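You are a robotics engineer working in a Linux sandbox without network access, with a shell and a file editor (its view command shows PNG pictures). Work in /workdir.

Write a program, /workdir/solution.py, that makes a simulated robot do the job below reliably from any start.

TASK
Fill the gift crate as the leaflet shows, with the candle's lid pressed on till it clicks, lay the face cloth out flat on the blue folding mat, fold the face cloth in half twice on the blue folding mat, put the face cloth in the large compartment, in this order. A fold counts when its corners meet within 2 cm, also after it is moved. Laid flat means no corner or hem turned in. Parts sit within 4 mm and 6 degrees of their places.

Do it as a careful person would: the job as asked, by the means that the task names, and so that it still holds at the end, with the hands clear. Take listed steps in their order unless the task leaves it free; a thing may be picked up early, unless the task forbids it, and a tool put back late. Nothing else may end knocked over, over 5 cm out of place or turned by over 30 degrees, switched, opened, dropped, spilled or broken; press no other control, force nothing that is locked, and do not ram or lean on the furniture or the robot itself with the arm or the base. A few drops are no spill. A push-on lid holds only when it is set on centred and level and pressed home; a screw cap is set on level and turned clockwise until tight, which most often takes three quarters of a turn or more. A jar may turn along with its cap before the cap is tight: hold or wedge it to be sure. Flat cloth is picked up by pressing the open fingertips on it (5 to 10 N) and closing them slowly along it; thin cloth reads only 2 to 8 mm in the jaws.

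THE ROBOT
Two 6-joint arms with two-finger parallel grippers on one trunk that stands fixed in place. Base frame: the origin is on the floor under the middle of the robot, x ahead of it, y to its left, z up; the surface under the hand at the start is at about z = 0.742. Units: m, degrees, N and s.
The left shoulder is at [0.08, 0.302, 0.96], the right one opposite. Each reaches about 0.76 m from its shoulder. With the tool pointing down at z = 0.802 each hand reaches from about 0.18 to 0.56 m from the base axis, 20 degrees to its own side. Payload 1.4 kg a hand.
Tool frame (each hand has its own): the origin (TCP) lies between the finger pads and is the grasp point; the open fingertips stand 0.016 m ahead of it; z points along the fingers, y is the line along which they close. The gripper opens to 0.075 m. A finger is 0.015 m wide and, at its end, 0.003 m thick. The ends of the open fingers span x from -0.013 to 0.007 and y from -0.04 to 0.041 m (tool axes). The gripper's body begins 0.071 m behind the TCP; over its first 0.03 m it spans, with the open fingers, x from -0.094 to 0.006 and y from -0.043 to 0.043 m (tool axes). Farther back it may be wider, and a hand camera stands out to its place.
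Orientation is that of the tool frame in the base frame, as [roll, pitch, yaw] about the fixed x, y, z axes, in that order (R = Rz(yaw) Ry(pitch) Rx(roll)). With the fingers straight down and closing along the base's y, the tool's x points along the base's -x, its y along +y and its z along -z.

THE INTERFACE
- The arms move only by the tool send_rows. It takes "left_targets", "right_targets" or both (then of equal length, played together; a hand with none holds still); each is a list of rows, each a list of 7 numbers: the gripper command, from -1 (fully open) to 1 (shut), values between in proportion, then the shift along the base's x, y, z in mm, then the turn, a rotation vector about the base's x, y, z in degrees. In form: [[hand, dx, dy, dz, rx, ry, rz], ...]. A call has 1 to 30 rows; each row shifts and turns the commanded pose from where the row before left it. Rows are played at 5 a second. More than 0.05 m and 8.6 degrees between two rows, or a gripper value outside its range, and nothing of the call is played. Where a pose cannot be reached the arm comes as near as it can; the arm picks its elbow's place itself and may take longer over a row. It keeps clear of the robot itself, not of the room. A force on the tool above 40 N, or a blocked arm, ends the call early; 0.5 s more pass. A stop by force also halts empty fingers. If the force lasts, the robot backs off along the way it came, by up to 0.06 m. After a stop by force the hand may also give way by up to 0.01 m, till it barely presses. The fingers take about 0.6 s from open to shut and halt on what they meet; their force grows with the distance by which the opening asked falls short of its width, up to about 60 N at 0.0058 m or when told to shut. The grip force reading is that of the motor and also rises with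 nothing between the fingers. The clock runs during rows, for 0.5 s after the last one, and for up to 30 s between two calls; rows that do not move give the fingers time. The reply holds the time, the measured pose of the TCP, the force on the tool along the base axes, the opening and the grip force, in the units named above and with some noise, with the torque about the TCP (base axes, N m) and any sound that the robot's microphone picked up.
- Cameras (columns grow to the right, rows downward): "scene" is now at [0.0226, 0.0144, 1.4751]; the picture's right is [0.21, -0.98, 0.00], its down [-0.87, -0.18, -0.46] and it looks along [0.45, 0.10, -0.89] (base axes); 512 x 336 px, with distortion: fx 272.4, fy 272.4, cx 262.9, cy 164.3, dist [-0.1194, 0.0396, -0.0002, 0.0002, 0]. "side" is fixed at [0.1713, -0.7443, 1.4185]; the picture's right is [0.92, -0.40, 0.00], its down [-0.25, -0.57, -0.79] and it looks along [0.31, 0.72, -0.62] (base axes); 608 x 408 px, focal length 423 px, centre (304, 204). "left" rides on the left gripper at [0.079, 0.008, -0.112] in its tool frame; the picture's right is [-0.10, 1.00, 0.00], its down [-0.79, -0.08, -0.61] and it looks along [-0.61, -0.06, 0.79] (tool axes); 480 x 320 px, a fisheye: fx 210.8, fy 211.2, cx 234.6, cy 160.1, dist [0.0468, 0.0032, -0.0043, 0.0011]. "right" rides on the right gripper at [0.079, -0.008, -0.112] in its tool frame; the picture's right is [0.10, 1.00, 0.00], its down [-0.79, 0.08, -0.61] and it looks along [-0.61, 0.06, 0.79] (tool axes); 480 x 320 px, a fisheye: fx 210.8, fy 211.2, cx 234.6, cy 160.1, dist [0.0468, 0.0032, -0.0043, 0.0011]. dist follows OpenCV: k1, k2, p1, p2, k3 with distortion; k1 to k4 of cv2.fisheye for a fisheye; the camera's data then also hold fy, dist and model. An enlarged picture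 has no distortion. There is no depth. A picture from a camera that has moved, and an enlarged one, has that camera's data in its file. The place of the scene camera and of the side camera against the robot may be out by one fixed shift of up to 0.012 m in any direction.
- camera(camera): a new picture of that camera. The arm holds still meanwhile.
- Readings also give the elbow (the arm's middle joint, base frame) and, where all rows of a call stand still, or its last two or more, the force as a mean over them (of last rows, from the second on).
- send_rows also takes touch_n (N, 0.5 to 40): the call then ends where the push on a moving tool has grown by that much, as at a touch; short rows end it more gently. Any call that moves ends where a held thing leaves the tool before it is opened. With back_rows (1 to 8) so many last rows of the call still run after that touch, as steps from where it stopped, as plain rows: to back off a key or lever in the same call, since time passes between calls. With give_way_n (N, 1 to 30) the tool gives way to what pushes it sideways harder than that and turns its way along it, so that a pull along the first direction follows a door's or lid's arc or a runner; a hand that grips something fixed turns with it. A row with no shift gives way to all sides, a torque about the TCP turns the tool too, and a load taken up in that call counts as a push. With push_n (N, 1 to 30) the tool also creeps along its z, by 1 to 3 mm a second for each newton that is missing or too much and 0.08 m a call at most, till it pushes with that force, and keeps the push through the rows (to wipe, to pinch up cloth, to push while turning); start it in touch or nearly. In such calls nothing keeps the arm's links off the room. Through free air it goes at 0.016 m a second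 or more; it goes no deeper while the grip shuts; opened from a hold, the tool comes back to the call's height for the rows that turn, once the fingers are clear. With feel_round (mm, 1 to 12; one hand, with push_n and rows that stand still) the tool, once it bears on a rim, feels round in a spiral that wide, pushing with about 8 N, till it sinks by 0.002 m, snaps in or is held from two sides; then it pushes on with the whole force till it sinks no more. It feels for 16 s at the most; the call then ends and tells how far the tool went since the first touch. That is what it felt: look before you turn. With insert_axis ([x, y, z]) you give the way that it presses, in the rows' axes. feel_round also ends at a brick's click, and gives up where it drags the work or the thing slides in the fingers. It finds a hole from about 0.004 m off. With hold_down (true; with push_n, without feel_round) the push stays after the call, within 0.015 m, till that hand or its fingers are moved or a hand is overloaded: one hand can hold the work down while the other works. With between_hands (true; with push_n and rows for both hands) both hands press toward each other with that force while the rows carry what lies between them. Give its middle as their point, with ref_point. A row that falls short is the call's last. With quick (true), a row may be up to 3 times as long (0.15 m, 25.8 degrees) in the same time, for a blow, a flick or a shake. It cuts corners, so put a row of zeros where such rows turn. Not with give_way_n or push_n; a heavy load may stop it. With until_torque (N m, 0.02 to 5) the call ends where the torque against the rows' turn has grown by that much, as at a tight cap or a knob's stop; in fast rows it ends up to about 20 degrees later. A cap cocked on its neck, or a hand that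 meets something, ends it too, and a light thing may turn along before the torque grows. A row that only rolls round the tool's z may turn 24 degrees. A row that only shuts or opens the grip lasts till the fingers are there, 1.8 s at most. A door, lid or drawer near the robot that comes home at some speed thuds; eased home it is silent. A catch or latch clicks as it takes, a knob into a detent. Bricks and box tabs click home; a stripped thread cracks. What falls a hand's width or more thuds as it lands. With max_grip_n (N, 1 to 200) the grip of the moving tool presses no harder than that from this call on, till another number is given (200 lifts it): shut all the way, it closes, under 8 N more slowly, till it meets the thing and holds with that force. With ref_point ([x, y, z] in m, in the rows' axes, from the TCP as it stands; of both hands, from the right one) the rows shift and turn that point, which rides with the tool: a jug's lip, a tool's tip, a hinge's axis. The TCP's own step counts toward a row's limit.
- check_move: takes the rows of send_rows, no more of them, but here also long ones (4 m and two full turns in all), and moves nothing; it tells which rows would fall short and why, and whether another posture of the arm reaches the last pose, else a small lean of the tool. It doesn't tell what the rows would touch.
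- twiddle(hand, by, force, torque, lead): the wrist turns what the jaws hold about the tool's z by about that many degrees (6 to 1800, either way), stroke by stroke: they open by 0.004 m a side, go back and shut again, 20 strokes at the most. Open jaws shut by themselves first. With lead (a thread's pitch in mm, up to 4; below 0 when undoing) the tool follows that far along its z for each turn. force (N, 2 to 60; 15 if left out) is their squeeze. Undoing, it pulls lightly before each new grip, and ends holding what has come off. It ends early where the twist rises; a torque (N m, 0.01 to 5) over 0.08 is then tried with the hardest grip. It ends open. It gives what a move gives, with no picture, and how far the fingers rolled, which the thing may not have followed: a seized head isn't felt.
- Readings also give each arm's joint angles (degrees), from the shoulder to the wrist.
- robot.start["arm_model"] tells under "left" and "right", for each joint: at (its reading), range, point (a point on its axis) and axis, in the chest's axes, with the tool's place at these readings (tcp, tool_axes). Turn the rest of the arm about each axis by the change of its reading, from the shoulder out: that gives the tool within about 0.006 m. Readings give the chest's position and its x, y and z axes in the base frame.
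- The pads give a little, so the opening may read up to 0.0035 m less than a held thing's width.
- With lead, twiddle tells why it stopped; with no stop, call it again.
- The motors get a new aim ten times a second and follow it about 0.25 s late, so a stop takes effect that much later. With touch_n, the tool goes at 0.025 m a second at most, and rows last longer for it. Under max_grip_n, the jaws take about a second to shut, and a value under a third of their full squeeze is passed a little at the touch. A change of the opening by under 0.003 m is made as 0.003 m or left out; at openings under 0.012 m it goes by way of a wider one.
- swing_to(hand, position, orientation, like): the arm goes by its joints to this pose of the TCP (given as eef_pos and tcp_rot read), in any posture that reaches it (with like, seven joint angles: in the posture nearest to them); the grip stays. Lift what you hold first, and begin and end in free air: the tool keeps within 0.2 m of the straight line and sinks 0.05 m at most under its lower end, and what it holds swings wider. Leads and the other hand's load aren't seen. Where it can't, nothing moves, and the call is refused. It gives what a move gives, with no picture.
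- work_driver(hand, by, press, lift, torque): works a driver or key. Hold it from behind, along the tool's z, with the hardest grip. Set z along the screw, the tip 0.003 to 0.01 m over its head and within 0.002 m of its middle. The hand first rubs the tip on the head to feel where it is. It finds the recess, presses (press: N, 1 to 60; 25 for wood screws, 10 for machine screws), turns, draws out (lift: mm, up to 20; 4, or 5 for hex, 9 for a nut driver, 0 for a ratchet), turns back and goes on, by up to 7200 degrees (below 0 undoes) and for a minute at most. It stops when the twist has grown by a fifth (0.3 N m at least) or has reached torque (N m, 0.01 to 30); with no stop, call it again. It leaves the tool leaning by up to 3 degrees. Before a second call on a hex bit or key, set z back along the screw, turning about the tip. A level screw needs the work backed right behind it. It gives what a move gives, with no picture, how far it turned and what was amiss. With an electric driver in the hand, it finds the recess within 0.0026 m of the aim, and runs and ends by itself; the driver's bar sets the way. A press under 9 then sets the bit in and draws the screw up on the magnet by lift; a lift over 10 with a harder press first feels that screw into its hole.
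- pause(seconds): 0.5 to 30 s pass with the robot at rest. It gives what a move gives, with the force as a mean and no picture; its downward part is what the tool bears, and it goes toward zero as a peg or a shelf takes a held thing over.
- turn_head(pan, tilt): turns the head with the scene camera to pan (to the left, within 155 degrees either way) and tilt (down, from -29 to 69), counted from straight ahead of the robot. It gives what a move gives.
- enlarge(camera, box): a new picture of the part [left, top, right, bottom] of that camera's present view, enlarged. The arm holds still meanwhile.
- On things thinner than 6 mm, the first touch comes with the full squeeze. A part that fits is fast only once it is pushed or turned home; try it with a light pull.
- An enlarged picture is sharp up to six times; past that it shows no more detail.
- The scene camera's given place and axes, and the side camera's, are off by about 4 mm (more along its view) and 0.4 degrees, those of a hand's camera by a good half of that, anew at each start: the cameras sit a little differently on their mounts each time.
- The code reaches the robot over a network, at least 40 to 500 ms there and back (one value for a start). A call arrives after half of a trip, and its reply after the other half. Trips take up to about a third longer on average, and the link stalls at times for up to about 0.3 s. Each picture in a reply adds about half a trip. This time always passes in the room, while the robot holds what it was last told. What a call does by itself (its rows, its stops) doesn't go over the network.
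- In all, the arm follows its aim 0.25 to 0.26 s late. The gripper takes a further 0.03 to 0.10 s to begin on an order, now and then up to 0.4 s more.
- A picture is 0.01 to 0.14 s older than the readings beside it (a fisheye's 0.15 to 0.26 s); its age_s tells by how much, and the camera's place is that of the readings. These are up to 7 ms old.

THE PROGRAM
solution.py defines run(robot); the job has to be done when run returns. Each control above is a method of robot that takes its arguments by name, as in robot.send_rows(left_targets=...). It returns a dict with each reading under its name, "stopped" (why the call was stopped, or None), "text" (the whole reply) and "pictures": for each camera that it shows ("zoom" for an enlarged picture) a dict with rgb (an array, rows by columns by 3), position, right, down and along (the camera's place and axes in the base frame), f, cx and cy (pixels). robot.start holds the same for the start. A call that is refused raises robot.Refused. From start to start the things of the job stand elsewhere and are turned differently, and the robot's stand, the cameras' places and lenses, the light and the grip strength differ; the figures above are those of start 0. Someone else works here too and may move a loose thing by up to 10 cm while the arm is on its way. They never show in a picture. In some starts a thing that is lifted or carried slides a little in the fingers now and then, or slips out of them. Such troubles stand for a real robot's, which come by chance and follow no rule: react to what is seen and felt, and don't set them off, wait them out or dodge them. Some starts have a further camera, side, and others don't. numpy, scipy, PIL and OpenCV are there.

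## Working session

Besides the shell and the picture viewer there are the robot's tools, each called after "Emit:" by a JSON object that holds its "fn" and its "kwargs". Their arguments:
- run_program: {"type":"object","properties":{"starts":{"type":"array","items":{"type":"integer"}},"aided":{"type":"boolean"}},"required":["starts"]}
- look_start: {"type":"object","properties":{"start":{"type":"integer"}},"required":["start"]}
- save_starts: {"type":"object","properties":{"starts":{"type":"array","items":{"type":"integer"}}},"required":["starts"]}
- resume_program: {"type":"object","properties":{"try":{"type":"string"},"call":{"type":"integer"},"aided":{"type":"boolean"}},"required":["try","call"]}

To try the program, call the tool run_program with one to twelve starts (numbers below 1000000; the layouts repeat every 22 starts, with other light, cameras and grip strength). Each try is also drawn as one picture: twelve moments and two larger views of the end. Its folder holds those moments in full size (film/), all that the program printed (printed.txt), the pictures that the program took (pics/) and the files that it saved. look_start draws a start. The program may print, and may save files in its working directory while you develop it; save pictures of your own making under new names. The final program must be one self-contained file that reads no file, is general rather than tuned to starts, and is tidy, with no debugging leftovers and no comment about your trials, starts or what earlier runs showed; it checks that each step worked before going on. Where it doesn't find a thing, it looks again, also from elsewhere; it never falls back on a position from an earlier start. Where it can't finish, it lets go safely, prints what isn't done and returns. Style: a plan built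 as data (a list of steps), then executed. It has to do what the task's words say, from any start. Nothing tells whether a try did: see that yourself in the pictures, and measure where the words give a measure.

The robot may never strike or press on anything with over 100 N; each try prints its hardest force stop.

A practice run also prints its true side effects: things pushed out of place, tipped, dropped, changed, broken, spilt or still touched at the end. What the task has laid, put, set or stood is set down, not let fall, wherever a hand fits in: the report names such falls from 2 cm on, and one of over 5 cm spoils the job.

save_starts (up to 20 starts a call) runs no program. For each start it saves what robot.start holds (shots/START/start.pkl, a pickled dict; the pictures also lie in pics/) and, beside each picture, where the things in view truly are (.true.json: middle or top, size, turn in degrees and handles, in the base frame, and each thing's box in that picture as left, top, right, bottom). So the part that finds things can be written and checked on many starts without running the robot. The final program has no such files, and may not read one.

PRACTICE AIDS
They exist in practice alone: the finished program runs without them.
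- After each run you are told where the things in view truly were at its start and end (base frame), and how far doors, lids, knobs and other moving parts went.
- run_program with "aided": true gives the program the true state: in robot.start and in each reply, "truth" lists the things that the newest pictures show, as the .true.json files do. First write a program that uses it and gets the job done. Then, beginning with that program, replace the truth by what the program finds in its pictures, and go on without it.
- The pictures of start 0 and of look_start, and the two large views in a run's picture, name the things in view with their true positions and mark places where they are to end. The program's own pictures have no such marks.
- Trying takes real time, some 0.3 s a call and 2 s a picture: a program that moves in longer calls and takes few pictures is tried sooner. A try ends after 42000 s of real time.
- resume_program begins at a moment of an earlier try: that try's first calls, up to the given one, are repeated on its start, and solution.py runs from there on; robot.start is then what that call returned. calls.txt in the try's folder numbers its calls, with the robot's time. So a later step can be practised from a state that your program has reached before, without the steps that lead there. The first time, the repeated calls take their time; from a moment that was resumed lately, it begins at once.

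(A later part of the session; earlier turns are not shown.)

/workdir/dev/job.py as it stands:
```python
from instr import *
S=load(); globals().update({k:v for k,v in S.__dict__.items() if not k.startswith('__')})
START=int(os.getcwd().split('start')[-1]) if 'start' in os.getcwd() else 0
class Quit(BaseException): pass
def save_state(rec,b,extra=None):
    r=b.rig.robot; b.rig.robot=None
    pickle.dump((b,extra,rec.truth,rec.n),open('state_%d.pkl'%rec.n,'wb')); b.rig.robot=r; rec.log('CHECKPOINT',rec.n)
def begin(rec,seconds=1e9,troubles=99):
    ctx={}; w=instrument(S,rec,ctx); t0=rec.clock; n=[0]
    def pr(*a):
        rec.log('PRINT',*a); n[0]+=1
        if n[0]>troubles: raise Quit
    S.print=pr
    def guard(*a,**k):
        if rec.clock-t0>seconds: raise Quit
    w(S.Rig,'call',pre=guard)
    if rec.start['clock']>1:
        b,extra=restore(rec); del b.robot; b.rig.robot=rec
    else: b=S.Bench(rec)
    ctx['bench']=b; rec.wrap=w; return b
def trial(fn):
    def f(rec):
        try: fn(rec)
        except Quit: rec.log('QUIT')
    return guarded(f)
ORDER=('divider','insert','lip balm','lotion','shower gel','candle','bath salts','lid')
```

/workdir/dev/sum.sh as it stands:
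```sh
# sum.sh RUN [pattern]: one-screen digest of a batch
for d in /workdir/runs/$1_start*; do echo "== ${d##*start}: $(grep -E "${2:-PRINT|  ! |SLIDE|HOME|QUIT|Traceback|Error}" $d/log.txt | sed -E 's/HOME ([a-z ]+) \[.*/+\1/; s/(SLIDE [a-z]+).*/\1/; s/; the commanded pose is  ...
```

Emit:
{"fn": "run_program", "kwargs": {"starts": [22,23,24,25,26,27,29,32,35,38,41,43], "aided": true}}

```text
start 22: the program ran to its end; ended at 380 s after 284 calls; force stops 0; side effects: bath candle is still touched; picture: runs/014_start22/film.png
truly, at the start (base frame, m): crate divider middle [0.47, -0.42, 0.771], turned -6.0 degrees; cork insert middle [0.565, -0.241, 0.753], turned -93.0 degrees; shower gel bottle middle [0.505, 0.464, 0.781], turned 76.0 degrees; lotion bottle middle [0.594, 0.139, 0.781], turned 96.0 degrees; lip balm stick middle [0.532, 0.416, 0.774], turned -127.0 degrees; bath salts jar middle [0.447, 0.369, 0.771], turned -123.0 degrees; travel candle middle [0.525, 0.34, 0.762], turned -117.0 degrees; candle lid middle [0.573, 0.076, 0.746], turned -23.0 degrees; face cloth middle [0.268, 0.43, 0.761], its own corners [[0.309, 0.496, 0.746], [0.219, 0.451, 0.743], [0.213, 0.299, 0.743], [0.375, 0.462, 0.745]], 34% lying open; blue folding mat top [0.38, 0.065, 0.742], turned -90.0 degrees; large compartment top [0.345, -0.23, 0.745], turned -90.0 degrees; gift crate middle [0.38, -0.23, 0.763], turned -90.0 degrees
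truly, at the end (base frame, m): crate divider middle [0.448, -0.231, 0.772], turned 90.0 degrees; cork insert middle [0.487, -0.231, 0.759], turned -90.0 degrees; shower gel bottle middle [0.487, -0.157, 0.799], turned -21.0 degrees; lotion bottle middle [0.487, -0.192, 0.799], turned 64.0 degrees; lip balm stick middle [0.486, -0.223, 0.792], turned 115.0 degrees; bath salts jar middle [0.447, 0.369, 0.771], turned -123.0 degrees; travel candle middle [0.493, -0.301, 0.803], turned 113.0 degrees; candle lid middle [0.573, 0.076, 0.746], turned -23.0 degrees; face cloth middle [0.268, 0.43, 0.761], its own corners [[0.309, 0.496, 0.746], [0.219, 0.451, 0.743], [0.213, 0.299, 0.743], [0.375, 0.462, 0.745]], 34% lying open; blue folding mat top [0.38, 0.065, 0.742], turned -90.0 degrees; large compartment top [0.347, -0.231, 0.745], turned -90.0 degrees; divider holder middle [0.47, -0.423, 0.748], turned -6.0 degrees; gift crate middle [0.382, -0.231, 0.763], turned -90.0 degrees; leaflet middle [0.735, -0.051, 0.873], turned -94.0 degrees

start 23: the program ran to its end; ended at 327 s after 250 calls; force stops 0; side effects: none; picture: runs/014_start23/film.png
truly, at the start (base frame, m): crate divider middle [0.518, -0.563, 0.771], turned -19.0 degrees; cork insert middle [0.735, -0.475, 0.753], turned -21.0 degrees; shower gel bottle middle [0.674, 0.194, 0.781], turned 164.0 degrees; lotion bottle middle [0.609, 0.199, 0.781], turned 159.0 degrees; lip balm stick middle [0.59, 0.278, 0.774], turned 96.0 degrees; bath salts jar middle [0.764, 0.165, 0.771], turned 20.0 degrees; travel candle middle [0.686, -0.052, 0.762], turned -70.0 degrees; candle lid middle [0.553, 0.367, 0.746], turned -74.0 degrees; face cloth middle [0.386, 0.28, 0.762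], its own corners [[0.428, 0.344, 0.748], [0.336, 0.302, 0.743], [0.338, 0.146, 0.743], [0.487, 0.314, 0.745]], 33% lying open; blue folding mat top [0.48, -0.085, 0.742], turned -90.0 degrees; large compartment top [0.445, -0.38, 0.745], turned -90.0 degrees; gift crate middle [0.48, -0.38, 0.763], turned -90.0 degrees
truly, at the end (base frame, m): crate divider middle [0.54, -0.379, 0.772], turned -90.0 degrees; cork insert middle [0.579, -0.378, 0.759], turned -90.0 degrees; shower gel bottle middle [0.58, -0.305, 0.799], turned 85.0 degrees; lotion bottle middle [0.579, -0.339, 0.799], turned 117.0 degrees; lip balm stick middle [0.58, -0.37, 0.792], turned 6.0 degrees; bath salts jar middle [0.764, 0.165, 0.771], turned 20.0 degrees; travel candle middle [0.58, -0.447, 0.785], turned -102.0 degrees; candle lid middle [0.553, 0.367, 0.746], turned -74.0 degrees; face cloth middle [0.386, 0.28, 0.762], its own corners [[0.428, 0.344, 0.748], [0.336, 0.302, 0.743], [0.338, 0.146, 0.743], [0.487, 0.314, 0.745]], 33% lying open; blue folding mat top [0.48, -0.085, 0.742], turned -90.0 degrees; large compartment top [0.44, -0.38, 0.745], turned -90.0 degrees; gift crate middle [0.475, -0.379, 0.763], turned -90.0 degrees; divider holder middle [0.518, -0.563, 0.748], turned -19.0 degrees; yellow ribbon spool middle [0.386, 0.845, 0.77], turned -90.0 degrees; leaflet middle [0.848, -0.106, 0.873], turned -86.0 degrees; purple ribbon spool middle [0.438, 0.845, 0.77], turned -90.0 degrees

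start 24: the program ran to its end; ended at 283 s after 238 calls; force stops 1, the hardest at 65 N; side effects: bath insert is still touched; picture: runs/014_start24/film.png
truly, at the start (base frame, m): crate divider middle [0.449, -0.425, 0.771], turned 16.0 degrees; cork insert middle [0.763, -0.239, 0.753], turned -32.0 degrees; shower gel bottle middle [0.683, 0.18, 0.781], turned -94.0 degrees; lotion bottle middle [0.539, 0.352, 0.781], turned -173.0 degrees; lip balm stick middle [0.556, 0.415, 0.774], turned 67.0 degrees; bath salts jar middle [0.701, 0.359, 0.771], turned -90.0 degrees; travel candle middle [0.635, 0.474, 0.762], turned -21.0 degrees; candle lid middle [0.501, 0.478, 0.746], turned -23.0 degrees; face cloth middle [0.382, 0.375, 0.761], its own corners [[0.411, 0.445, 0.748], [0.327, 0.389, 0.743], [0.354, 0.234, 0.745], [0.475, 0.428, 0.744]], 33% lying open; blue folding mat top [0.48, 0.065, 0.742], turned -90.0 degrees; large compartment top [0.445, -0.23, 0.745], turned -90.0 degrees; gift crate middle [0.48, -0.23, 0.763], turned -90.0 degrees
truly, at the end (base frame, m): crate divider middle [0.549, -0.227, 0.772], turned 90.0 degrees; cork insert middle [0.359, 0.0, 0.788], turned 23.0 degrees; shower gel bottle middle [0.683, 0.18, 0.781], turned -94.0 degrees; lotion bottle middle [0.539, 0.352, 0.781], turned -173.0 degrees; lip balm stick middle [0.556, 0.415, 0.774], turned 67.0 degrees; bath salts jar middle [0.701, 0.359, 0.771], turned -90.0 degrees; travel candle middle [0.635, 0.474, 0.762], turned -21.0 degrees; candle lid middle [0.501, 0.478, 0.746], turned -23.0 degrees; face cloth middle [0.382, 0.375, 0.761], its own corners [[0.411, 0.445, 0.748], [0.327, 0.389, 0.743], [0.354, 0.234, 0.745], [0.475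, 0.428, 0.744]], 33% lying open; blue folding mat top [0.48, 0.065, 0.742], turned -90.0 degrees; large compartment top [0.448, -0.227, 0.745], turned -89.0 degrees; gift crate middle [0.483, -0.227, 0.763], turned -89.0 degrees; divider holder middle [0.449, -0.427, 0.748], turned 16.0 degrees
EXC on its way: stopped in row 6 (right hand): the force on the tool passed its limit at 65 N (the readings are from after the stop) (hand on the robot's body); the commanded pose is now the measured one

start 25: the program ran to its end; ended at 381 s after 285 calls; force stops 0; side effects: none; picture: runs/014_start25/film.png
truly, at the start (base frame, m): crate divider middle [0.36, -0.335, 0.771], turned 7.0 degrees; cork insert middle [0.632, -0.236, 0.753], turned -86.0 degrees; shower gel bottle middle [0.53, 0.546, 0.781], turned -115.0 degrees; lotion bottle middle [0.652, 0.186, 0.781], turned -167.0 degrees; lip balm stick middle [0.662, 0.047, 0.774], turned 157.0 degrees; bath salts jar middle [0.465, 0.551, 0.771], turned 179.0 degrees; travel candle middle [0.49, 0.371, 0.762], turned -37.0 degrees; candle lid middle [0.644, 0.48, 0.746], turned -135.0 degrees; face cloth middle [0.331, 0.354, 0.763], its own corners [[0.355, 0.427, 0.743], [0.283, 0.362, 0.743], [0.308, 0.214, 0.745], [0.428, 0.409, 0.745]], 33% lying open; blue folding mat top [0.43, 0.115, 0.742], turned -90.0 degrees; large compartment top [0.395, -0.18, 0.745], turned -90.0 degrees; divider holder middle [0.36, -0.335, 0.748], turned 7.0 degrees; gift crate middle [0.43, -0.18, 0.763], turned -90.0 degrees
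truly, at the end (base frame, m): crate divider middle [0.495, -0.181, 0.772], turned 90.0 degrees; cork insert middle [0.533, -0.182, 0.759], turned -90.0 degrees; shower gel bottle middle [0.534, -0.108, 0.799], turned 145.0 degrees; lotion bottle middle [0.534, -0.143, 0.799], turned 134.0 degrees; lip balm stick middle [0.533, -0.173, 0.792], turned 136.0 degrees; bath salts jar middle [0.533, -0.207, 0.789], turned 109.0 degrees; travel candle middle [0.534, -0.251, 0.782], turned -145.0 degrees; candle lid middle [0.644, 0.48, 0.746], turned -135.0 degrees; face cloth middle [0.331, 0.354, 0.763], its own corners [[0.355, 0.427, 0.743], [0.283, 0.362, 0.743], [0.308, 0.214, 0.745], [0.428, 0.409, 0.745]], 33% lying open; blue folding mat top [0.43, 0.115, 0.742], turned -90.0 degrees; large compartment top [0.394, -0.181, 0.745], turned -90.0 degrees; gift crate middle [0.429, -0.181, 0.763], turned -90.0 degrees; divider holder middle [0.361, -0.339, 0.748], turned 7.0 degrees; leaflet middle [0.806, -0.029, 0.873], turned -86.0 degrees

start 26: the program ran to its end; ended at 217 s after 170 calls; force stops 0; side effects: none; picture: runs/014_start26/film.png
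truly, at the start (base frame, m): crate divider middle [0.415, -0.34, 0.771], turned 13.0 degrees; cork insert middle [0.642, -0.291, 0.753], turned 92.0 degrees; shower gel bottle middle [0.642, 0.187, 0.781], turned -109.0 degrees; lotion bottle middle [0.687, 0.447, 0.781], turned 56.0 degrees; lip balm stick middle [0.506, 0.582, 0.774], turned 130.0 degrees; bath salts jar middle [0.635, 0.273, 0.771], turned 27.0 degrees; travel candle middle [0.491, 0.372, 0.762], turned 54.0 degrees; candle lid middle [0.652, 0.387, 0.746], turned 9.0 degrees; face cloth middle [0.321, 0.353, 0.763], its own corners [[0.355, 0.423, 0.743], [0.277, 0.366, 0.743], [0.286, 0.217, 0.745], [0.427, 0.383, 0.745]], 32% lying open; blue folding mat top [0.43, 0.115, 0.742], turned -90.0 degrees; large compartment top [0.395, -0.18, 0.745], turned -90.0 degrees; gift crate middle [0.43, -0.18, 0.763], turned -90.0 degrees; divider holder middle [0.415, -0.34, 0.748], turned 13.0 degrees
truly, at the end (base frame, m): crate divider middle [0.357, 0.014, 0.745], turned 141.0 degrees; cork insert middle [0.642, -0.291, 0.753], turned 92.0 degrees; shower gel bottle middle [0.642, 0.187, 0.781], turned -109.0 degrees; lotion bottle middle [0.687, 0.447, 0.781], turned 56.0 degrees; lip balm stick middle [0.506, 0.582, 0.774], turned 130.0 degrees; bath salts jar middle [0.635, 0.273, 0.771], turned 27.0 degrees; travel candle middle [0.491, 0.372, 0.762], turned 54.0 degrees; candle lid middle [0.652, 0.387, 0.746], turned 9.0 degrees; face cloth middle [0.321, 0.353, 0.763], its own corners [[0.355, 0.423, 0.743], [0.277, 0.366, 0.743], [0.286, 0.217, 0.745], [0.427, 0.383, 0.745]], 32% lying open; blue folding mat top [0.43, 0.115, 0.742], turned -90.0 degrees; large compartment top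 [0.404, -0.176, 0.745], turned -92.0 degrees; divider holder middle [0.415, -0.342, 0.748], turned 14.0 degrees; gift crate middle [0.439, -0.177, 0.763], turned -92.0 degrees

start 27: the program ran to its end; ended at 215 s after 147 calls; force stops 0; side effects: none; picture: runs/014_start27/film.png
truly, at the start (base frame, m): crate divider middle [0.431, -0.557, 0.771], turned 18.0 degrees; cork insert middle [0.651, -0.485, 0.753], turned 31.0 degrees; shower gel bottle middle [0.52, 0.181, 0.781], turned -59.0 degrees; lotion bottle middle [0.526, 0.246, 0.781], turned 22.0 degrees; lip balm stick middle [0.532, 0.124, 0.774], turned 76.0 degrees; bath salts jar middle [0.586, 0.14, 0.771], turned -144.0 degrees; travel candle middle [0.46, 0.131, 0.762], turned -120.0 degrees; candle lid middle [0.451, 0.233, 0.746], turned -2.0 degrees; face cloth middle [0.263, 0.195, 0.761], its own corners [[0.291, 0.268, 0.747], [0.21, 0.211, 0.743], [0.222, 0.062, 0.745], [0.36, 0.241, 0.745]], 33% lying open; blue folding mat top [0.38, -0.085, 0.742], turned -90.0 degrees; large compartment top [0.345, -0.38, 0.745], turned -90.0 degrees; gift crate middle [0.38, -0.38, 0.763], turned -90.0 degrees
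truly, at the end (base frame, m): crate divider middle [0.436, -0.379, 0.772], turned -90.0 degrees; cork insert middle [0.475, -0.378, 0.759], turned -90.0 degrees; shower gel bottle middle [0.52, 0.181, 0.781], turned -59.0 degrees; lotion bottle middle [0.595, 0.277, 0.754], turned -59.0 degrees; lip balm stick middle [0.475, -0.371, 0.792], turned 25.0 degrees; bath salts jar middle [0.586, 0.14, 0.771], turned -144.0 degrees; travel candle middle [0.46, 0.131, 0.762], turned -120.0 degrees; candle lid middle [0.451, 0.233, 0.746], turned -2.0 degrees; face cloth middle [0.263, 0.195, 0.761], its own corners [[0.291, 0.268, 0.747], [0.21, 0.211, 0.743], [0.222, 0.062, 0.745], [0.36, 0.241, 0.745]], 33% lying open; blue folding mat top [0.38, -0.085, 0.742], turned -90.0 degrees; large compartment top [0.335, -0.38, 0.745], turned -90.0 degrees; gift crate middle [0.37, -0.38, 0.763], turned -90.0 degrees; divider holder middle [0.432, -0.559, 0.748], turned 18.0 degrees

start 29: the program ran to its end; ended at 216 s after 151 calls; force stops 0; side effects: none; picture: runs/014_start29/film.png
truly, at the start (base frame, m): crate divider middle [0.467, -0.516, 0.771], turned 16.0 degrees; cork insert middle [0.721, -0.439, 0.753], turned -53.0 degrees; shower gel bottle middle [0.657, 0.296, 0.781], turned 41.0 degrees; lotion bottle middle [0.585, 0.409, 0.781], turned 53.0 degrees; lip balm stick middle [0.567, 0.256, 0.774], turned -76.0 degrees; bath salts jar middle [0.603, 0.209, 0.771], turned 86.0 degrees; travel candle middle [0.696, 0.026, 0.762], turned -3.0 degrees; candle lid middle [0.526, 0.198, 0.746], turned 0.0 degrees; face cloth middle [0.367, 0.273, 0.762], its own corners [[0.399, 0.346, 0.743], [0.318, 0.29, 0.743], [0.327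, 0.138, 0.743], [0.47, 0.311, 0.744]], 33% lying open; blue folding mat top [0.48, -0.035, 0.742], turned -90.0 degrees; large compartment top [0.445, -0.33, 0.745], turned -90.0 degrees; gift crate middle [0.48, -0.33, 0.763], turned -90.0 degrees
truly, at the end (base frame, m): crate divider middle [0.58, -0.333, 0.77], turned -91.0 degrees; cork insert middle [0.721, -0.439, 0.753], turned -53.0 degrees; shower gel bottle middle [0.657, 0.296, 0.781], turned 41.0 degrees; lotion bottle middle [0.585, 0.409, 0.781], turned 53.0 degrees; lip balm stick middle [0.567, 0.256, 0.774], turned -76.0 degrees; bath salts jar middle [0.603, 0.209, 0.771], turned 86.0 degrees; travel candle middle [0.696, 0.026, 0.762], turned -3.0 degrees; candle lid middle [0.526, 0.198, 0.746], turned 0.0 degrees; face cloth middle [0.367, 0.273, 0.762], its own corners [[0.399, 0.346, 0.743], [0.318, 0.29, 0.743], [0.327, 0.138, 0.743], [0.47, 0.311, 0.744]], 33% lying open; blue folding mat top [0.48, -0.035, 0.742], turned -90.0 degrees; large compartment top [0.445, -0.328, 0.745], turned -90.0 degrees; gift crate middle [0.48, -0.328, 0.763], turned -90.0 degrees
EXC ^^^^^^^^^^^^^^^^^^^^^^
  File "/workdir/src/g_crate.py", line 146, in measure_load
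    raise Failed(f"the {part.name} has slipped out of the jaws")
sol.Failed: the divider has slipped out of the jaws

start 32: the program ran to its end; ended at 342 s after 254 calls; force stops 0; side effects: none; picture: runs/014_start32/film.png
truly, at the start (base frame, m): crate divider middle [0.47, -0.513, 0.771], turned -11.0 degrees; cork insert middle [0.757, -0.342, 0.753], turned -124.0 degrees; shower gel bottle middle [0.688, 0.084, 0.781], turned -81.0 degrees; lotion bottle middle [0.603, 0.291, 0.781], turned 101.0 degrees; lip balm stick middle [0.694, -0.013, 0.774], turned 128.0 degrees; bath salts jar middle [0.577, 0.389, 0.771], turned 108.0 degrees; travel candle middle [0.544, 0.177, 0.762], turned -53.0 degrees; candle lid middle [0.662, 0.281, 0.746], turned 7.0 degrees; face cloth middle [0.364, 0.276, 0.763], its own corners [[0.399, 0.346, 0.743], [0.321, 0.289, 0.743], [0.329, 0.142, 0.743], [0.469, 0.309, 0.745]], 32% lying open; blue folding mat top [0.48, -0.035, 0.742], turned -90.0 degrees; large compartment top [0.445, -0.33, 0.745], turned -90.0 degrees; gift crate middle [0.48, -0.33, 0.763], turned -90.0 degrees
truly, at the end (base frame, m): crate divider middle [0.543, -0.329, 0.772], turned -90.0 degrees; cork insert middle [0.581, -0.329, 0.759], turned -91.0 degrees; shower gel bottle middle [0.583, -0.253, 0.799], turned -104.0 degrees; lotion bottle middle [0.583, -0.289, 0.799], turned -12.0 degrees; lip balm stick middle [0.582, -0.319, 0.792], turned 106.0 degrees; bath salts jar middle [0.577, 0.389, 0.771], turned 108.0 degrees; travel candle middle [0.544, 0.177, 0.762], turned -53.0 degrees; candle lid middle [0.662, 0.281, 0.746], turned 7.0 degrees; face cloth middle [0.364, 0.276, 0.763], its own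 corners [[0.399, 0.346, 0.743], [0.321, 0.289, 0.743], [0.329, 0.142, 0.743], [0.469, 0.309, 0.745]], 32% lying open; blue folding mat top [0.48, -0.035, 0.742], turned -90.0 degrees; large compartment top [0.443, -0.33, 0.745], turned -90.0 degrees; leaflet middle [0.835, 0.048, 0.873], turned -86.0 degrees

start 35: the program ran to its end; ended at 382 s after 305 calls; force stops 0; side effects: bath divider is still touched; picture: runs/014_start35/film.png
truly, at the start (base frame, m): crate divider middle [0.524, -0.565, 0.771], turned -5.0 degrees; cork insert middle [0.786, -0.465, 0.753], turned -167.0 degrees; shower gel bottle middle [0.522, 0.387, 0.781], turned -131.0 degrees; lotion bottle middle [0.713, 0.278, 0.781], turned 52.0 degrees; lip balm stick middle [0.703, 0.21, 0.774], turned 68.0 degrees; bath salts jar middle [0.656, 0.131, 0.771], turned -142.0 degrees; travel candle middle [0.592, 0.277, 0.762], turned -68.0 degrees; candle lid middle [0.719, -0.077, 0.746], turned -7.0 degrees; face cloth middle [0.48, 0.156, 0.761], its own corners [[0.507, 0.229, 0.747], [0.427, 0.169, 0.743], [0.452, 0.016, 0.745], [0.577, 0.206, 0.747]], 34% lying open; blue folding mat top [0.53, -0.085, 0.742], turned -90.0 degrees; large compartment top [0.495, -0.38, 0.745], turned -90.0 degrees; gift crate middle [0.53, -0.38, 0.763], turned -90.0 degrees
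truly, at the end (base frame, m): crate divider middle [0.547, -0.409, 0.841], turned 87.0 degrees; cork insert middle [0.786, -0.465, 0.753], turned -167.0 degrees; shower gel bottle middle [0.522, 0.387, 0.781], turned -131.0 degrees; lotion bottle middle [0.713, 0.278, 0.781], turned 52.0 degrees; lip balm stick middle [0.703, 0.21, 0.774], turned 68.0 degrees; bath salts jar middle [0.656, 0.131, 0.771], turned -142.0 degrees; travel candle middle [0.592, 0.277, 0.762], turned -68.0 degrees; candle lid middle [0.719, -0.077, 0.746], turned -7.0 degrees; face cloth middle [0.48, 0.156, 0.761], its own corners [[0.507, 0.229, 0.747], [0.427, 0.169, 0.743], [0.452, 0.016, 0.745], [0.577, 0.206, 0.747]], 34% lying open; blue folding mat top [0.53, -0.085, 0.742], turned -90.0 degrees; large compartment top [0.452, -0.404, 0.745], turned -93.0 degrees; gift crate middle [0.487, -0.406, 0.763], turned -93.0 degrees; divider holder middle [0.524, -0.566, 0.748], turned -5.0 degrees; yellow ribbon spool middle [0.436, 0.845, 0.77], turned -90.0 degrees

start 38: the program ran to its end; ended at 148 s after 92 calls; force stops 0; side effects: none; picture: runs/014_start38/film.png
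truly, at the start (base frame, m): crate divider middle [0.441, -0.536, 0.771], turned 16.0 degrees; cork insert middle [0.72, -0.48, 0.753], turned 91.0 degrees; shower gel bottle middle [0.628, 0.219, 0.781], turned 54.0 degrees; lotion bottle middle [0.685, 0.044, 0.781], turned 51.0 degrees; lip balm stick middle [0.568, 0.139, 0.774], turned 83.0 degrees; bath salts jar middle [0.55, 0.219, 0.771], turned 166.0 degrees; travel candle middle [0.668, 0.104, 0.762], turned -144.0 degrees; candle lid middle [0.722, 0.223, 0.746], turned 1.0 degrees; face cloth middle [0.352, 0.164, 0.761], its own corners [[0.389, 0.231, 0.747], [0.3, 0.182, 0.743], [0.311, 0.024, 0.744], [0.451, 0.208, 0.744]], 33% lying open; blue folding mat top [0.48, -0.085, 0.742], turned -90.0 degrees; large compartment top [0.445, -0.38, 0.745], turned -90.0 degrees; gift crate middle [0.48, -0.38, 0.763], turned -90.0 degrees
truly, at the end (base frame, m): crate divider middle [0.344, -0.082, 0.745], turned 101.0 degrees; cork insert middle [0.72, -0.48, 0.753], turned 91.0 degrees; shower gel bottle middle [0.628, 0.219, 0.781], turned 54.0 degrees; lotion bottle middle [0.685, 0.044, 0.781], turned 51.0 degrees; lip balm stick middle [0.568, 0.139, 0.774], turned 83.0 degrees; bath salts jar middle [0.55, 0.219, 0.771], turned 166.0 degrees; travel candle middle [0.668, 0.104, 0.762], turned -144.0 degrees; candle lid middle [0.722, 0.223, 0.746], turned 1.0 degrees; face cloth middle [0.352, 0.164, 0.761], its own corners [[0.389, 0.231, 0.747], [0.3, 0.182, 0.743], [0.311, 0.024, 0.744], [0.451, 0.208, 0.744]], 33% lying open; blue folding mat top [0.48, -0.085, 0.742], turned -90.0 degrees; large compartment top [0.448, -0.38, 0.745], turned -91.0 degrees; divider holder middle [0.441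, -0.538, 0.748], turned 17.0 degrees; gift crate middle [0.483, -0.38, 0.763], turned -91.0 degrees

start 41: the program ran to its end; ended at 380 s after 295 calls; force stops 0; side effects: bath divider is still touched; picture: runs/014_start41/film.png
truly, at the start (base frame, m): crate divider middle [0.456, -0.486, 0.771], turned -16.0 degrees; cork insert middle [0.679, -0.195, 0.753], turned 92.0 degrees; shower gel bottle middle [0.435, 0.373, 0.781], turned 166.0 degrees; lotion bottle middle [0.525, 0.217, 0.781], turned -53.0 degrees; lip balm stick middle [0.693, 0.071, 0.774], turned 62.0 degrees; bath salts jar middle [0.588, 0.201, 0.771], turned 71.0 degrees; travel candle middle [0.684, 0.227, 0.762], turned 90.0 degrees; candle lid middle [0.783, 0.232, 0.746], turned 122.0 degrees; face cloth middle [0.372, 0.24, 0.761], its own corners [[0.408, 0.311, 0.743], [0.322, 0.257, 0.743], [0.328, 0.104, 0.745], [0.475, 0.279, 0.745]], 34% lying open; blue folding mat top [0.48, -0.035, 0.742], turned -90.0 degrees; large compartment top [0.445, -0.33, 0.745], turned -90.0 degrees; gift crate middle [0.48, -0.33, 0.763], turned -90.0 degrees
truly, at the end (base frame, m): crate divider middle [0.548, -0.308, 0.82], turned -91.0 degrees; cork insert middle [0.679, -0.195, 0.753], turned 92.0 degrees; shower gel bottle middle [0.435, 0.373, 0.781], turned 166.0 degrees; lotion bottle middle [0.525, 0.217, 0.781], turned -53.0 degrees; lip balm stick middle [0.693, 0.071, 0.774], turned 62.0 degrees; bath salts jar middle [0.588, 0.201, 0.771], turned 71.0 degrees; travel candle middle [0.684, 0.227, 0.762], turned 90.0 degrees; candle lid middle [0.783, 0.232, 0.746], turned 122.0 degrees; face cloth middle [0.372, 0.24, 0.761], its own corners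 [[0.408, 0.311, 0.743], [0.322, 0.257, 0.743], [0.328, 0.104, 0.745], [0.475, 0.279, 0.745]], 34% lying open; blue folding mat top [0.48, -0.035, 0.742], turned -90.0 degrees; large compartment top [0.448, -0.308, 0.745], turned -90.0 degrees; gift crate middle [0.483, -0.308, 0.763], turned -90.0 degrees; divider holder middle [0.456, -0.486, 0.748], turned -15.0 degrees; leaflet middle [0.85, -0.071, 0.873], turned -90.0 degrees

start 43: the program ran to its end; ended at 306 s after 197 calls; force stops 0; side effects: none; picture: runs/014_start43/film.png
truly, at the start (base frame, m): crate divider middle [0.474, -0.491, 0.771], turned -22.0 degrees; cork insert middle [0.755, -0.397, 0.753], turned -78.0 degrees; shower gel bottle middle [0.549, 0.341, 0.781], turned 152.0 degrees; lotion bottle middle [0.511, 0.183, 0.781], turned 102.0 degrees; lip balm stick middle [0.535, 0.277, 0.774], turned 120.0 degrees; bath salts jar middle [0.662, -0.02, 0.772], turned 156.0 degrees; travel candle middle [0.612, 0.417, 0.762], turned -137.0 degrees; candle lid middle [0.625, 0.207, 0.746], turned -61.0 degrees; face cloth middle [0.368, 0.223, 0.762], its own corners [[0.378, 0.301, 0.748], [0.313, 0.224, 0.743], [0.368, 0.081, 0.745], [0.445, 0.296, 0.744]], 33% lying open; blue folding mat top [0.48, -0.035, 0.742], turned -90.0 degrees; large compartment top [0.445, -0.33, 0.745], turned -90.0 degrees; gift crate middle [0.48, -0.33, 0.763], turned -90.0 degrees
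truly, at the end (base frame, m): crate divider middle [0.344, -0.008, 0.745], turned 111.0 degrees; cork insert middle [0.755, -0.397, 0.753], turned -78.0 degrees; shower gel bottle middle [0.549, 0.341, 0.781], turned 152.0 degrees; lotion bottle middle [0.511, 0.183, 0.781], turned 102.0 degrees; lip balm stick middle [0.535, 0.277, 0.774], turned 120.0 degrees; bath salts jar middle [0.662, -0.02, 0.772], turned 156.0 degrees; travel candle middle [0.612, 0.417, 0.762], turned -137.0 degrees; candle lid middle [0.625, 0.207, 0.746], turned -61.0 degrees; face cloth middle [0.368, 0.223, 0.762], its own corners [[0.378, 0.301, 0.748], [0.313, 0.224, 0.743], [0.368, 0.081, 0.745], [0.445, 0.296, 0.744]], 33% lying open; blue folding mat top [0.48, -0.035, 0.742], turned -90.0 degrees; large compartment top [0.445, -0.33, 0.745], turned -90.0 degrees; divider holder middle [0.472, -0.496, 0.748], turned -22.0 degrees; gift crate middle [0.48, -0.33, 0.763], turned -90.0 degrees
```

```bash
cd /workdir; bash dev/sum.sh 014; cat > dev/lg.sh <<'EOF'
# lg.sh 014_23 from to
awk -F'[][ ]' -v a=$2 -v b=$3 '$2>=a && $2<=b' /workdir/runs/${1/_/_start}/log.txt | grep -vE "${4:-NOTHING}" | sed -E 's/ +/ /g; s/\[ /[/g; s/ \]/]/g; s/([ [-])0\./\1./g' | cut -c1-150
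EOF
bash dev/lg.sh 014_41 24 52
```

```text
== 22: [42 53s] +divider [47 61s] PRINT insert: the insert is no longer where it was [73 91s] +insert [136 172s] +lip balm [141 184s] PRINT lotion: the jaws did not close on the lotion [168 224s] +lotion [210 282s] +shower gel [284 380s] QUIT 
== 23: [23 24s] PRINT divider: there is no way to take the divider as it lies [54 60s] +divider [86 112s] +insert [120 160s] +lip balm [154 206s] +lotion [187 256s] +shower gel [213 290s] PRINT candle: the candle is not seen in its place [242 318s] PRINT candle: the candle is not to be seen [250 326s] PRINT candle: the candle is no longer where it was [250 326s] QUIT 
== 24: [102 109s] PRINT divider: the divider did not go in [193 214s] +divider [193 214s] SLIDE insert [207 232s] SLIDE insert [220 249s] SLIDE insert [234 278s] ! None ["right hand out of reach, approached as far as the arm can: row 19 (row 19: the arm would meet the robot's body [234 278s] PRINT insert: a hand was stopped on its way: out of reach [238 283s] ! stopped in row 6 (right hand): the force on the tool passed its limit at 65 N (the readings are from after the stop)  [238 283s] Traceback (most recent call last): Traceback (most recent call last): 
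== 25: [70 80s] +divider [124 147s] +insert [149 178s] +lip balm [179 225s] +lotion [205 267s] +shower gel [237 314s] +candle [285 381s] QUIT 
== 26: [74 89s] PRINT divider: the divider has shifted too far in the jaws [112 143s] PRINT divider: the divider is not to be seen [142 180s] PRINT divider: the divider is not to be seen [170 217s] PRINT divider: the divider is not to be seen [170 217s] QUIT 
== 27: [40 55s] +divider [79 118s] PRINT insert: the insert has shifted too far in the jaws [106 160s] +insert [127 190s] +lip balm [135 204s] ! stopped in row 4 (left hand): the held thing left the tool [] [135 204s] PRINT lotion: a hand was stopped on its way: stopped in row 4 (left hand): the held thing left the tool [144 210s] PRINT lotion: there is no way to take the lotion as it lies [147 214s] PRINT lotion: there is no way to take the lotion as it lies [147 214s] QUIT 
== 29: [89 115s] PRINT divider: the divider did not go in [145 201s] PRINT divider: the divider has shifted too far in the jaws [147 204s] ! stopped in row 2 (right hand): the held thing left the tool [] [151 215s] Traceback (most recent call last): Traceback (most recent call last): 
== 32: [51 59s] +divider [51 59s] SLIDE insert [64 76s] SLIDE insert [81 106s] PRINT insert: the hand did not get to the insert [128 171s] +insert [154 203s] +lip balm [187 250s] PRINT lotion: the lotion is not seen in its place [212 278s] +lotion [239 314s] +shower gel [244 324s] PRINT candle: the candle is no longer where it was [254 342s] PRINT candle: the candle is no longer where it was [254 342s] QUIT 
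== 35: [23 26s] SLIDE crate [29 38s] SLIDE crate [89 118s] PRINT divider: the divider has shifted too far in the jaws [163 212s] PRINT divider: the divider did not go in [305 382s] QUIT 
== 38: [68 109s] PRINT divider: the divider has shifted too far in the jaws [86 136s] PRINT divider: there is no way to take the divider as it lies [89 143s] PRINT divider: there is no way to take the divider as it lies [92 146s] PRINT divider: there is no way to take the divider as it lies [92 146s] QUIT 
== 41: [88 103s] PRINT divider: the divider did not go in [172 214s] PRINT divider: the divider did not go in [254 315s] PRINT divider: the divider did not go in [295 380s] QUIT 
== 43: [93 138s] PRINT divider: the divider did not go in [133 206s] PRINT divider: the divider is not to be seen [165 256s] PRINT divider: the divider is not to be seen [197 304s] PRINT divider: the divider is not to be seen [197 304s] QUIT 
[24 31s] travel r [.414 -.474 .827] m 28.2 lag [-.1 -.22 .7 -.66 .55 .57] o .0281
[25 31s] track divider q .86 moved [. -2.5 .6] .2° err [.5 -1.9 .2] yaw .3 lean .2/0
[26 33s] guide r z .7936 off [.8 .6 2.2] [-.3 -.3 .2] F [-. 1. 1.] o .0281
[27 34s] grip {'right': (0.0, .0052, 44.1)}
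[27 34s] SEAT
[28 38s] travel r [.539 -.293 .857] m 16.2 lag [-.12 -.08 .24 .2 .44 .48] o .0052
[29 38s] track divider q .61 moved [.6 -1.4 -.6] .2° err [. -3.1 -1.6] yaw .0 lean 5.2/5
[29 38s] track divider q .63 moved [.7 -2.3 -4.5] .1° err [.2 -4. -5.4] yaw -.1 lean 5.0/5
[29 38s] track crate q .86 moved [-.1 -3.1 1.] .4° err [.5 -3.2 -.1] yaw -.2 lean .3/0
[30 40s] guide r z .8456 off [1.3 1.2 -.8] [.1 -.2 -.] F [-1. . .] o .0052
[31 40s] track divider q .58 moved [.2 . -.2] .2° err [1.3 -1. -1.2] yaw -.2 lean 5.1/5
[31 40s] track divider q .61 moved [.3 -.6 -3.2] .4° err [1.4 -1.6 -4.1] yaw -.3 lean 4.8/5
[31 40s] track crate q .87 moved [.8 2. -.1] .2° err [1.3 -1.2 -.2] yaw -.0 lean .4/0
[32 43s] guide r z .8259 off [-1. -2.4 1.] [-.8 -.1 -.2] F [-. 1. 4.] o .0052
[33 45s] guide r z .7939 off [-2.6 1.7 11.2] [.9 .1 -.] F [-3. . 16.] o .0052
[34 45s] track divider q .51 moved [.5 .8 .2] 1.6° err [1. 2.9 -11.1] yaw .6 lean .9/12
[34 45s] track divider q .64 moved [.3 -3.2 4.5] 10.3° err [.8 -1. -6.8] yaw .0 lean 9.7/12
[35 45s] track divider q .85 moved [.5 .2 4.8] 3.2° err [1.3 -.9 -2.] yaw -.5 lean 12.9/12
[35 45s] track divider q .83 moved [.1 .5 5.4] 3.1° err [.9 -.5 -1.4] yaw -.4 lean 12.8/12
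[35 45s] GONE_IN False [-5.4 .7 18.9]
[36 47s] guide r z .8423 off [-1. -.6 .6] [-.2 -. -.] F [-5. 2. -1.] o .0052
[37 47s] track divider q .64 moved [-. 1.8 .2] 2.5° err [1.3 1.8 .5] yaw -.0 lean 3.0/2
[37 47s] track divider q .69 moved [.1 1.5 -2.4] 4.6° err [1.5 1.5 -2.] yaw -.1 lean 5.2/2
[38 49s] guide r z .8457 off [. . 1.1] [. . -.2] F [-1. -. .] o .0052
[39 49s] track divider q .61 moved [.1 .9 -.1] .5° err [1.4 2.4 .1] yaw -.1 lean 5.4/5
[39 49s] track divider q .58 moved [.1 .8 -1.] 1.6° err [1.4 2.2 -.8] yaw -.1 lean 6.8/5
[39 49s] track crate q .80 moved [-1.4 -.2 .2] .1° err [-.1 -1.4 -.] yaw .0 lean .4/0
[40 51s] guide r z .8460 off [-.2 -.1 1.1] [-.2 -.1 .2] F [-3. 1. -.] o .0052
[41 51s] track divider q .49 moved [.2 1.1 -.] .2° err [1.1 4.3 .3] yaw .3 lean 5.5/5
[41 51s] track divider q .53 moved [.3 .8 .8] 2.3° err [1.2 4. 1.1] yaw .3 lean 7.8/5
[41 51s] track crate q .81 moved [.1 .4 .1] .1° err [-. -1. .1] yaw -.0 lean .4/0
[42 54s] guide r z .8260 off [1.6 -.4 2.2] [-.3 -.1 -.1] F [-5. 2. 4.] o .0052
[43 55s] guide r z .7940 off [-.3 5.1 12.9] [2.2 -.4 .1] F [-5. . 14.] o .0052
[44 55s] track divider q .63 moved [.1 -2.3 -.2] 1.0° err [1.8 7.8 -10.] yaw -.3 lean 1.2/13
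[44 55s] track divider q .55 moved [. 6.5 .2] 4.0° err [1.7 16.6 -9.6] yaw -.2 lean 2.0/13
[45 55s] track divider q .76 moved [.2 -2.2 6.1] 12.0° err [2. 5.6 -3.9] yaw .6 lean 10.8/13
[45 55s] track divider q .81 moved [.1 -2. 6.4] 12.9° err [1.8 5.8 -3.6] yaw .0 lean 11.7/13
[45 55s] GONE_IN False [-2.2 -.6 16.7]
[46 58s] guide r z .8440 off [.7 -1.1 .2] [-.6 -.2 .1] F [-6. 1. .] o .0052
[47 58s] track divider q .72 moved [.3 -2.4 -.5] 1.5° err [1.4 3.1 -2.] yaw .6 lean 2.2/4
[47 58s] track divider q .70 moved [.4 -1.4 -4.1] .7° err [1.5 4.1 -5.6] yaw .6 lean 1.0/4
[48 60s] guide r z .8478 off [.6 -.2 .4] [.1 . .1] F [-. -. -1.] o .0052
[52 63s] track divider q .69 moved [.1 .4 -.1] .4° err [1.4 2.8 -3.3] yaw .0 lean 5.1/7
[52 63s] track divider q .71 moved [.1 1.1 -3.] 1.2° err [1.4 3.5 -6.1] yaw .0 lean 4.1/7
[52 63s] track crate q .76 moved [-.8 .5 -.6] .2° err [-.8 -.5 -.6] yaw .2 lean .3/0
```

```bash
cd /workdir; python3 dev/tr.py 3 1 014_41:24-50
```

```text
11
```

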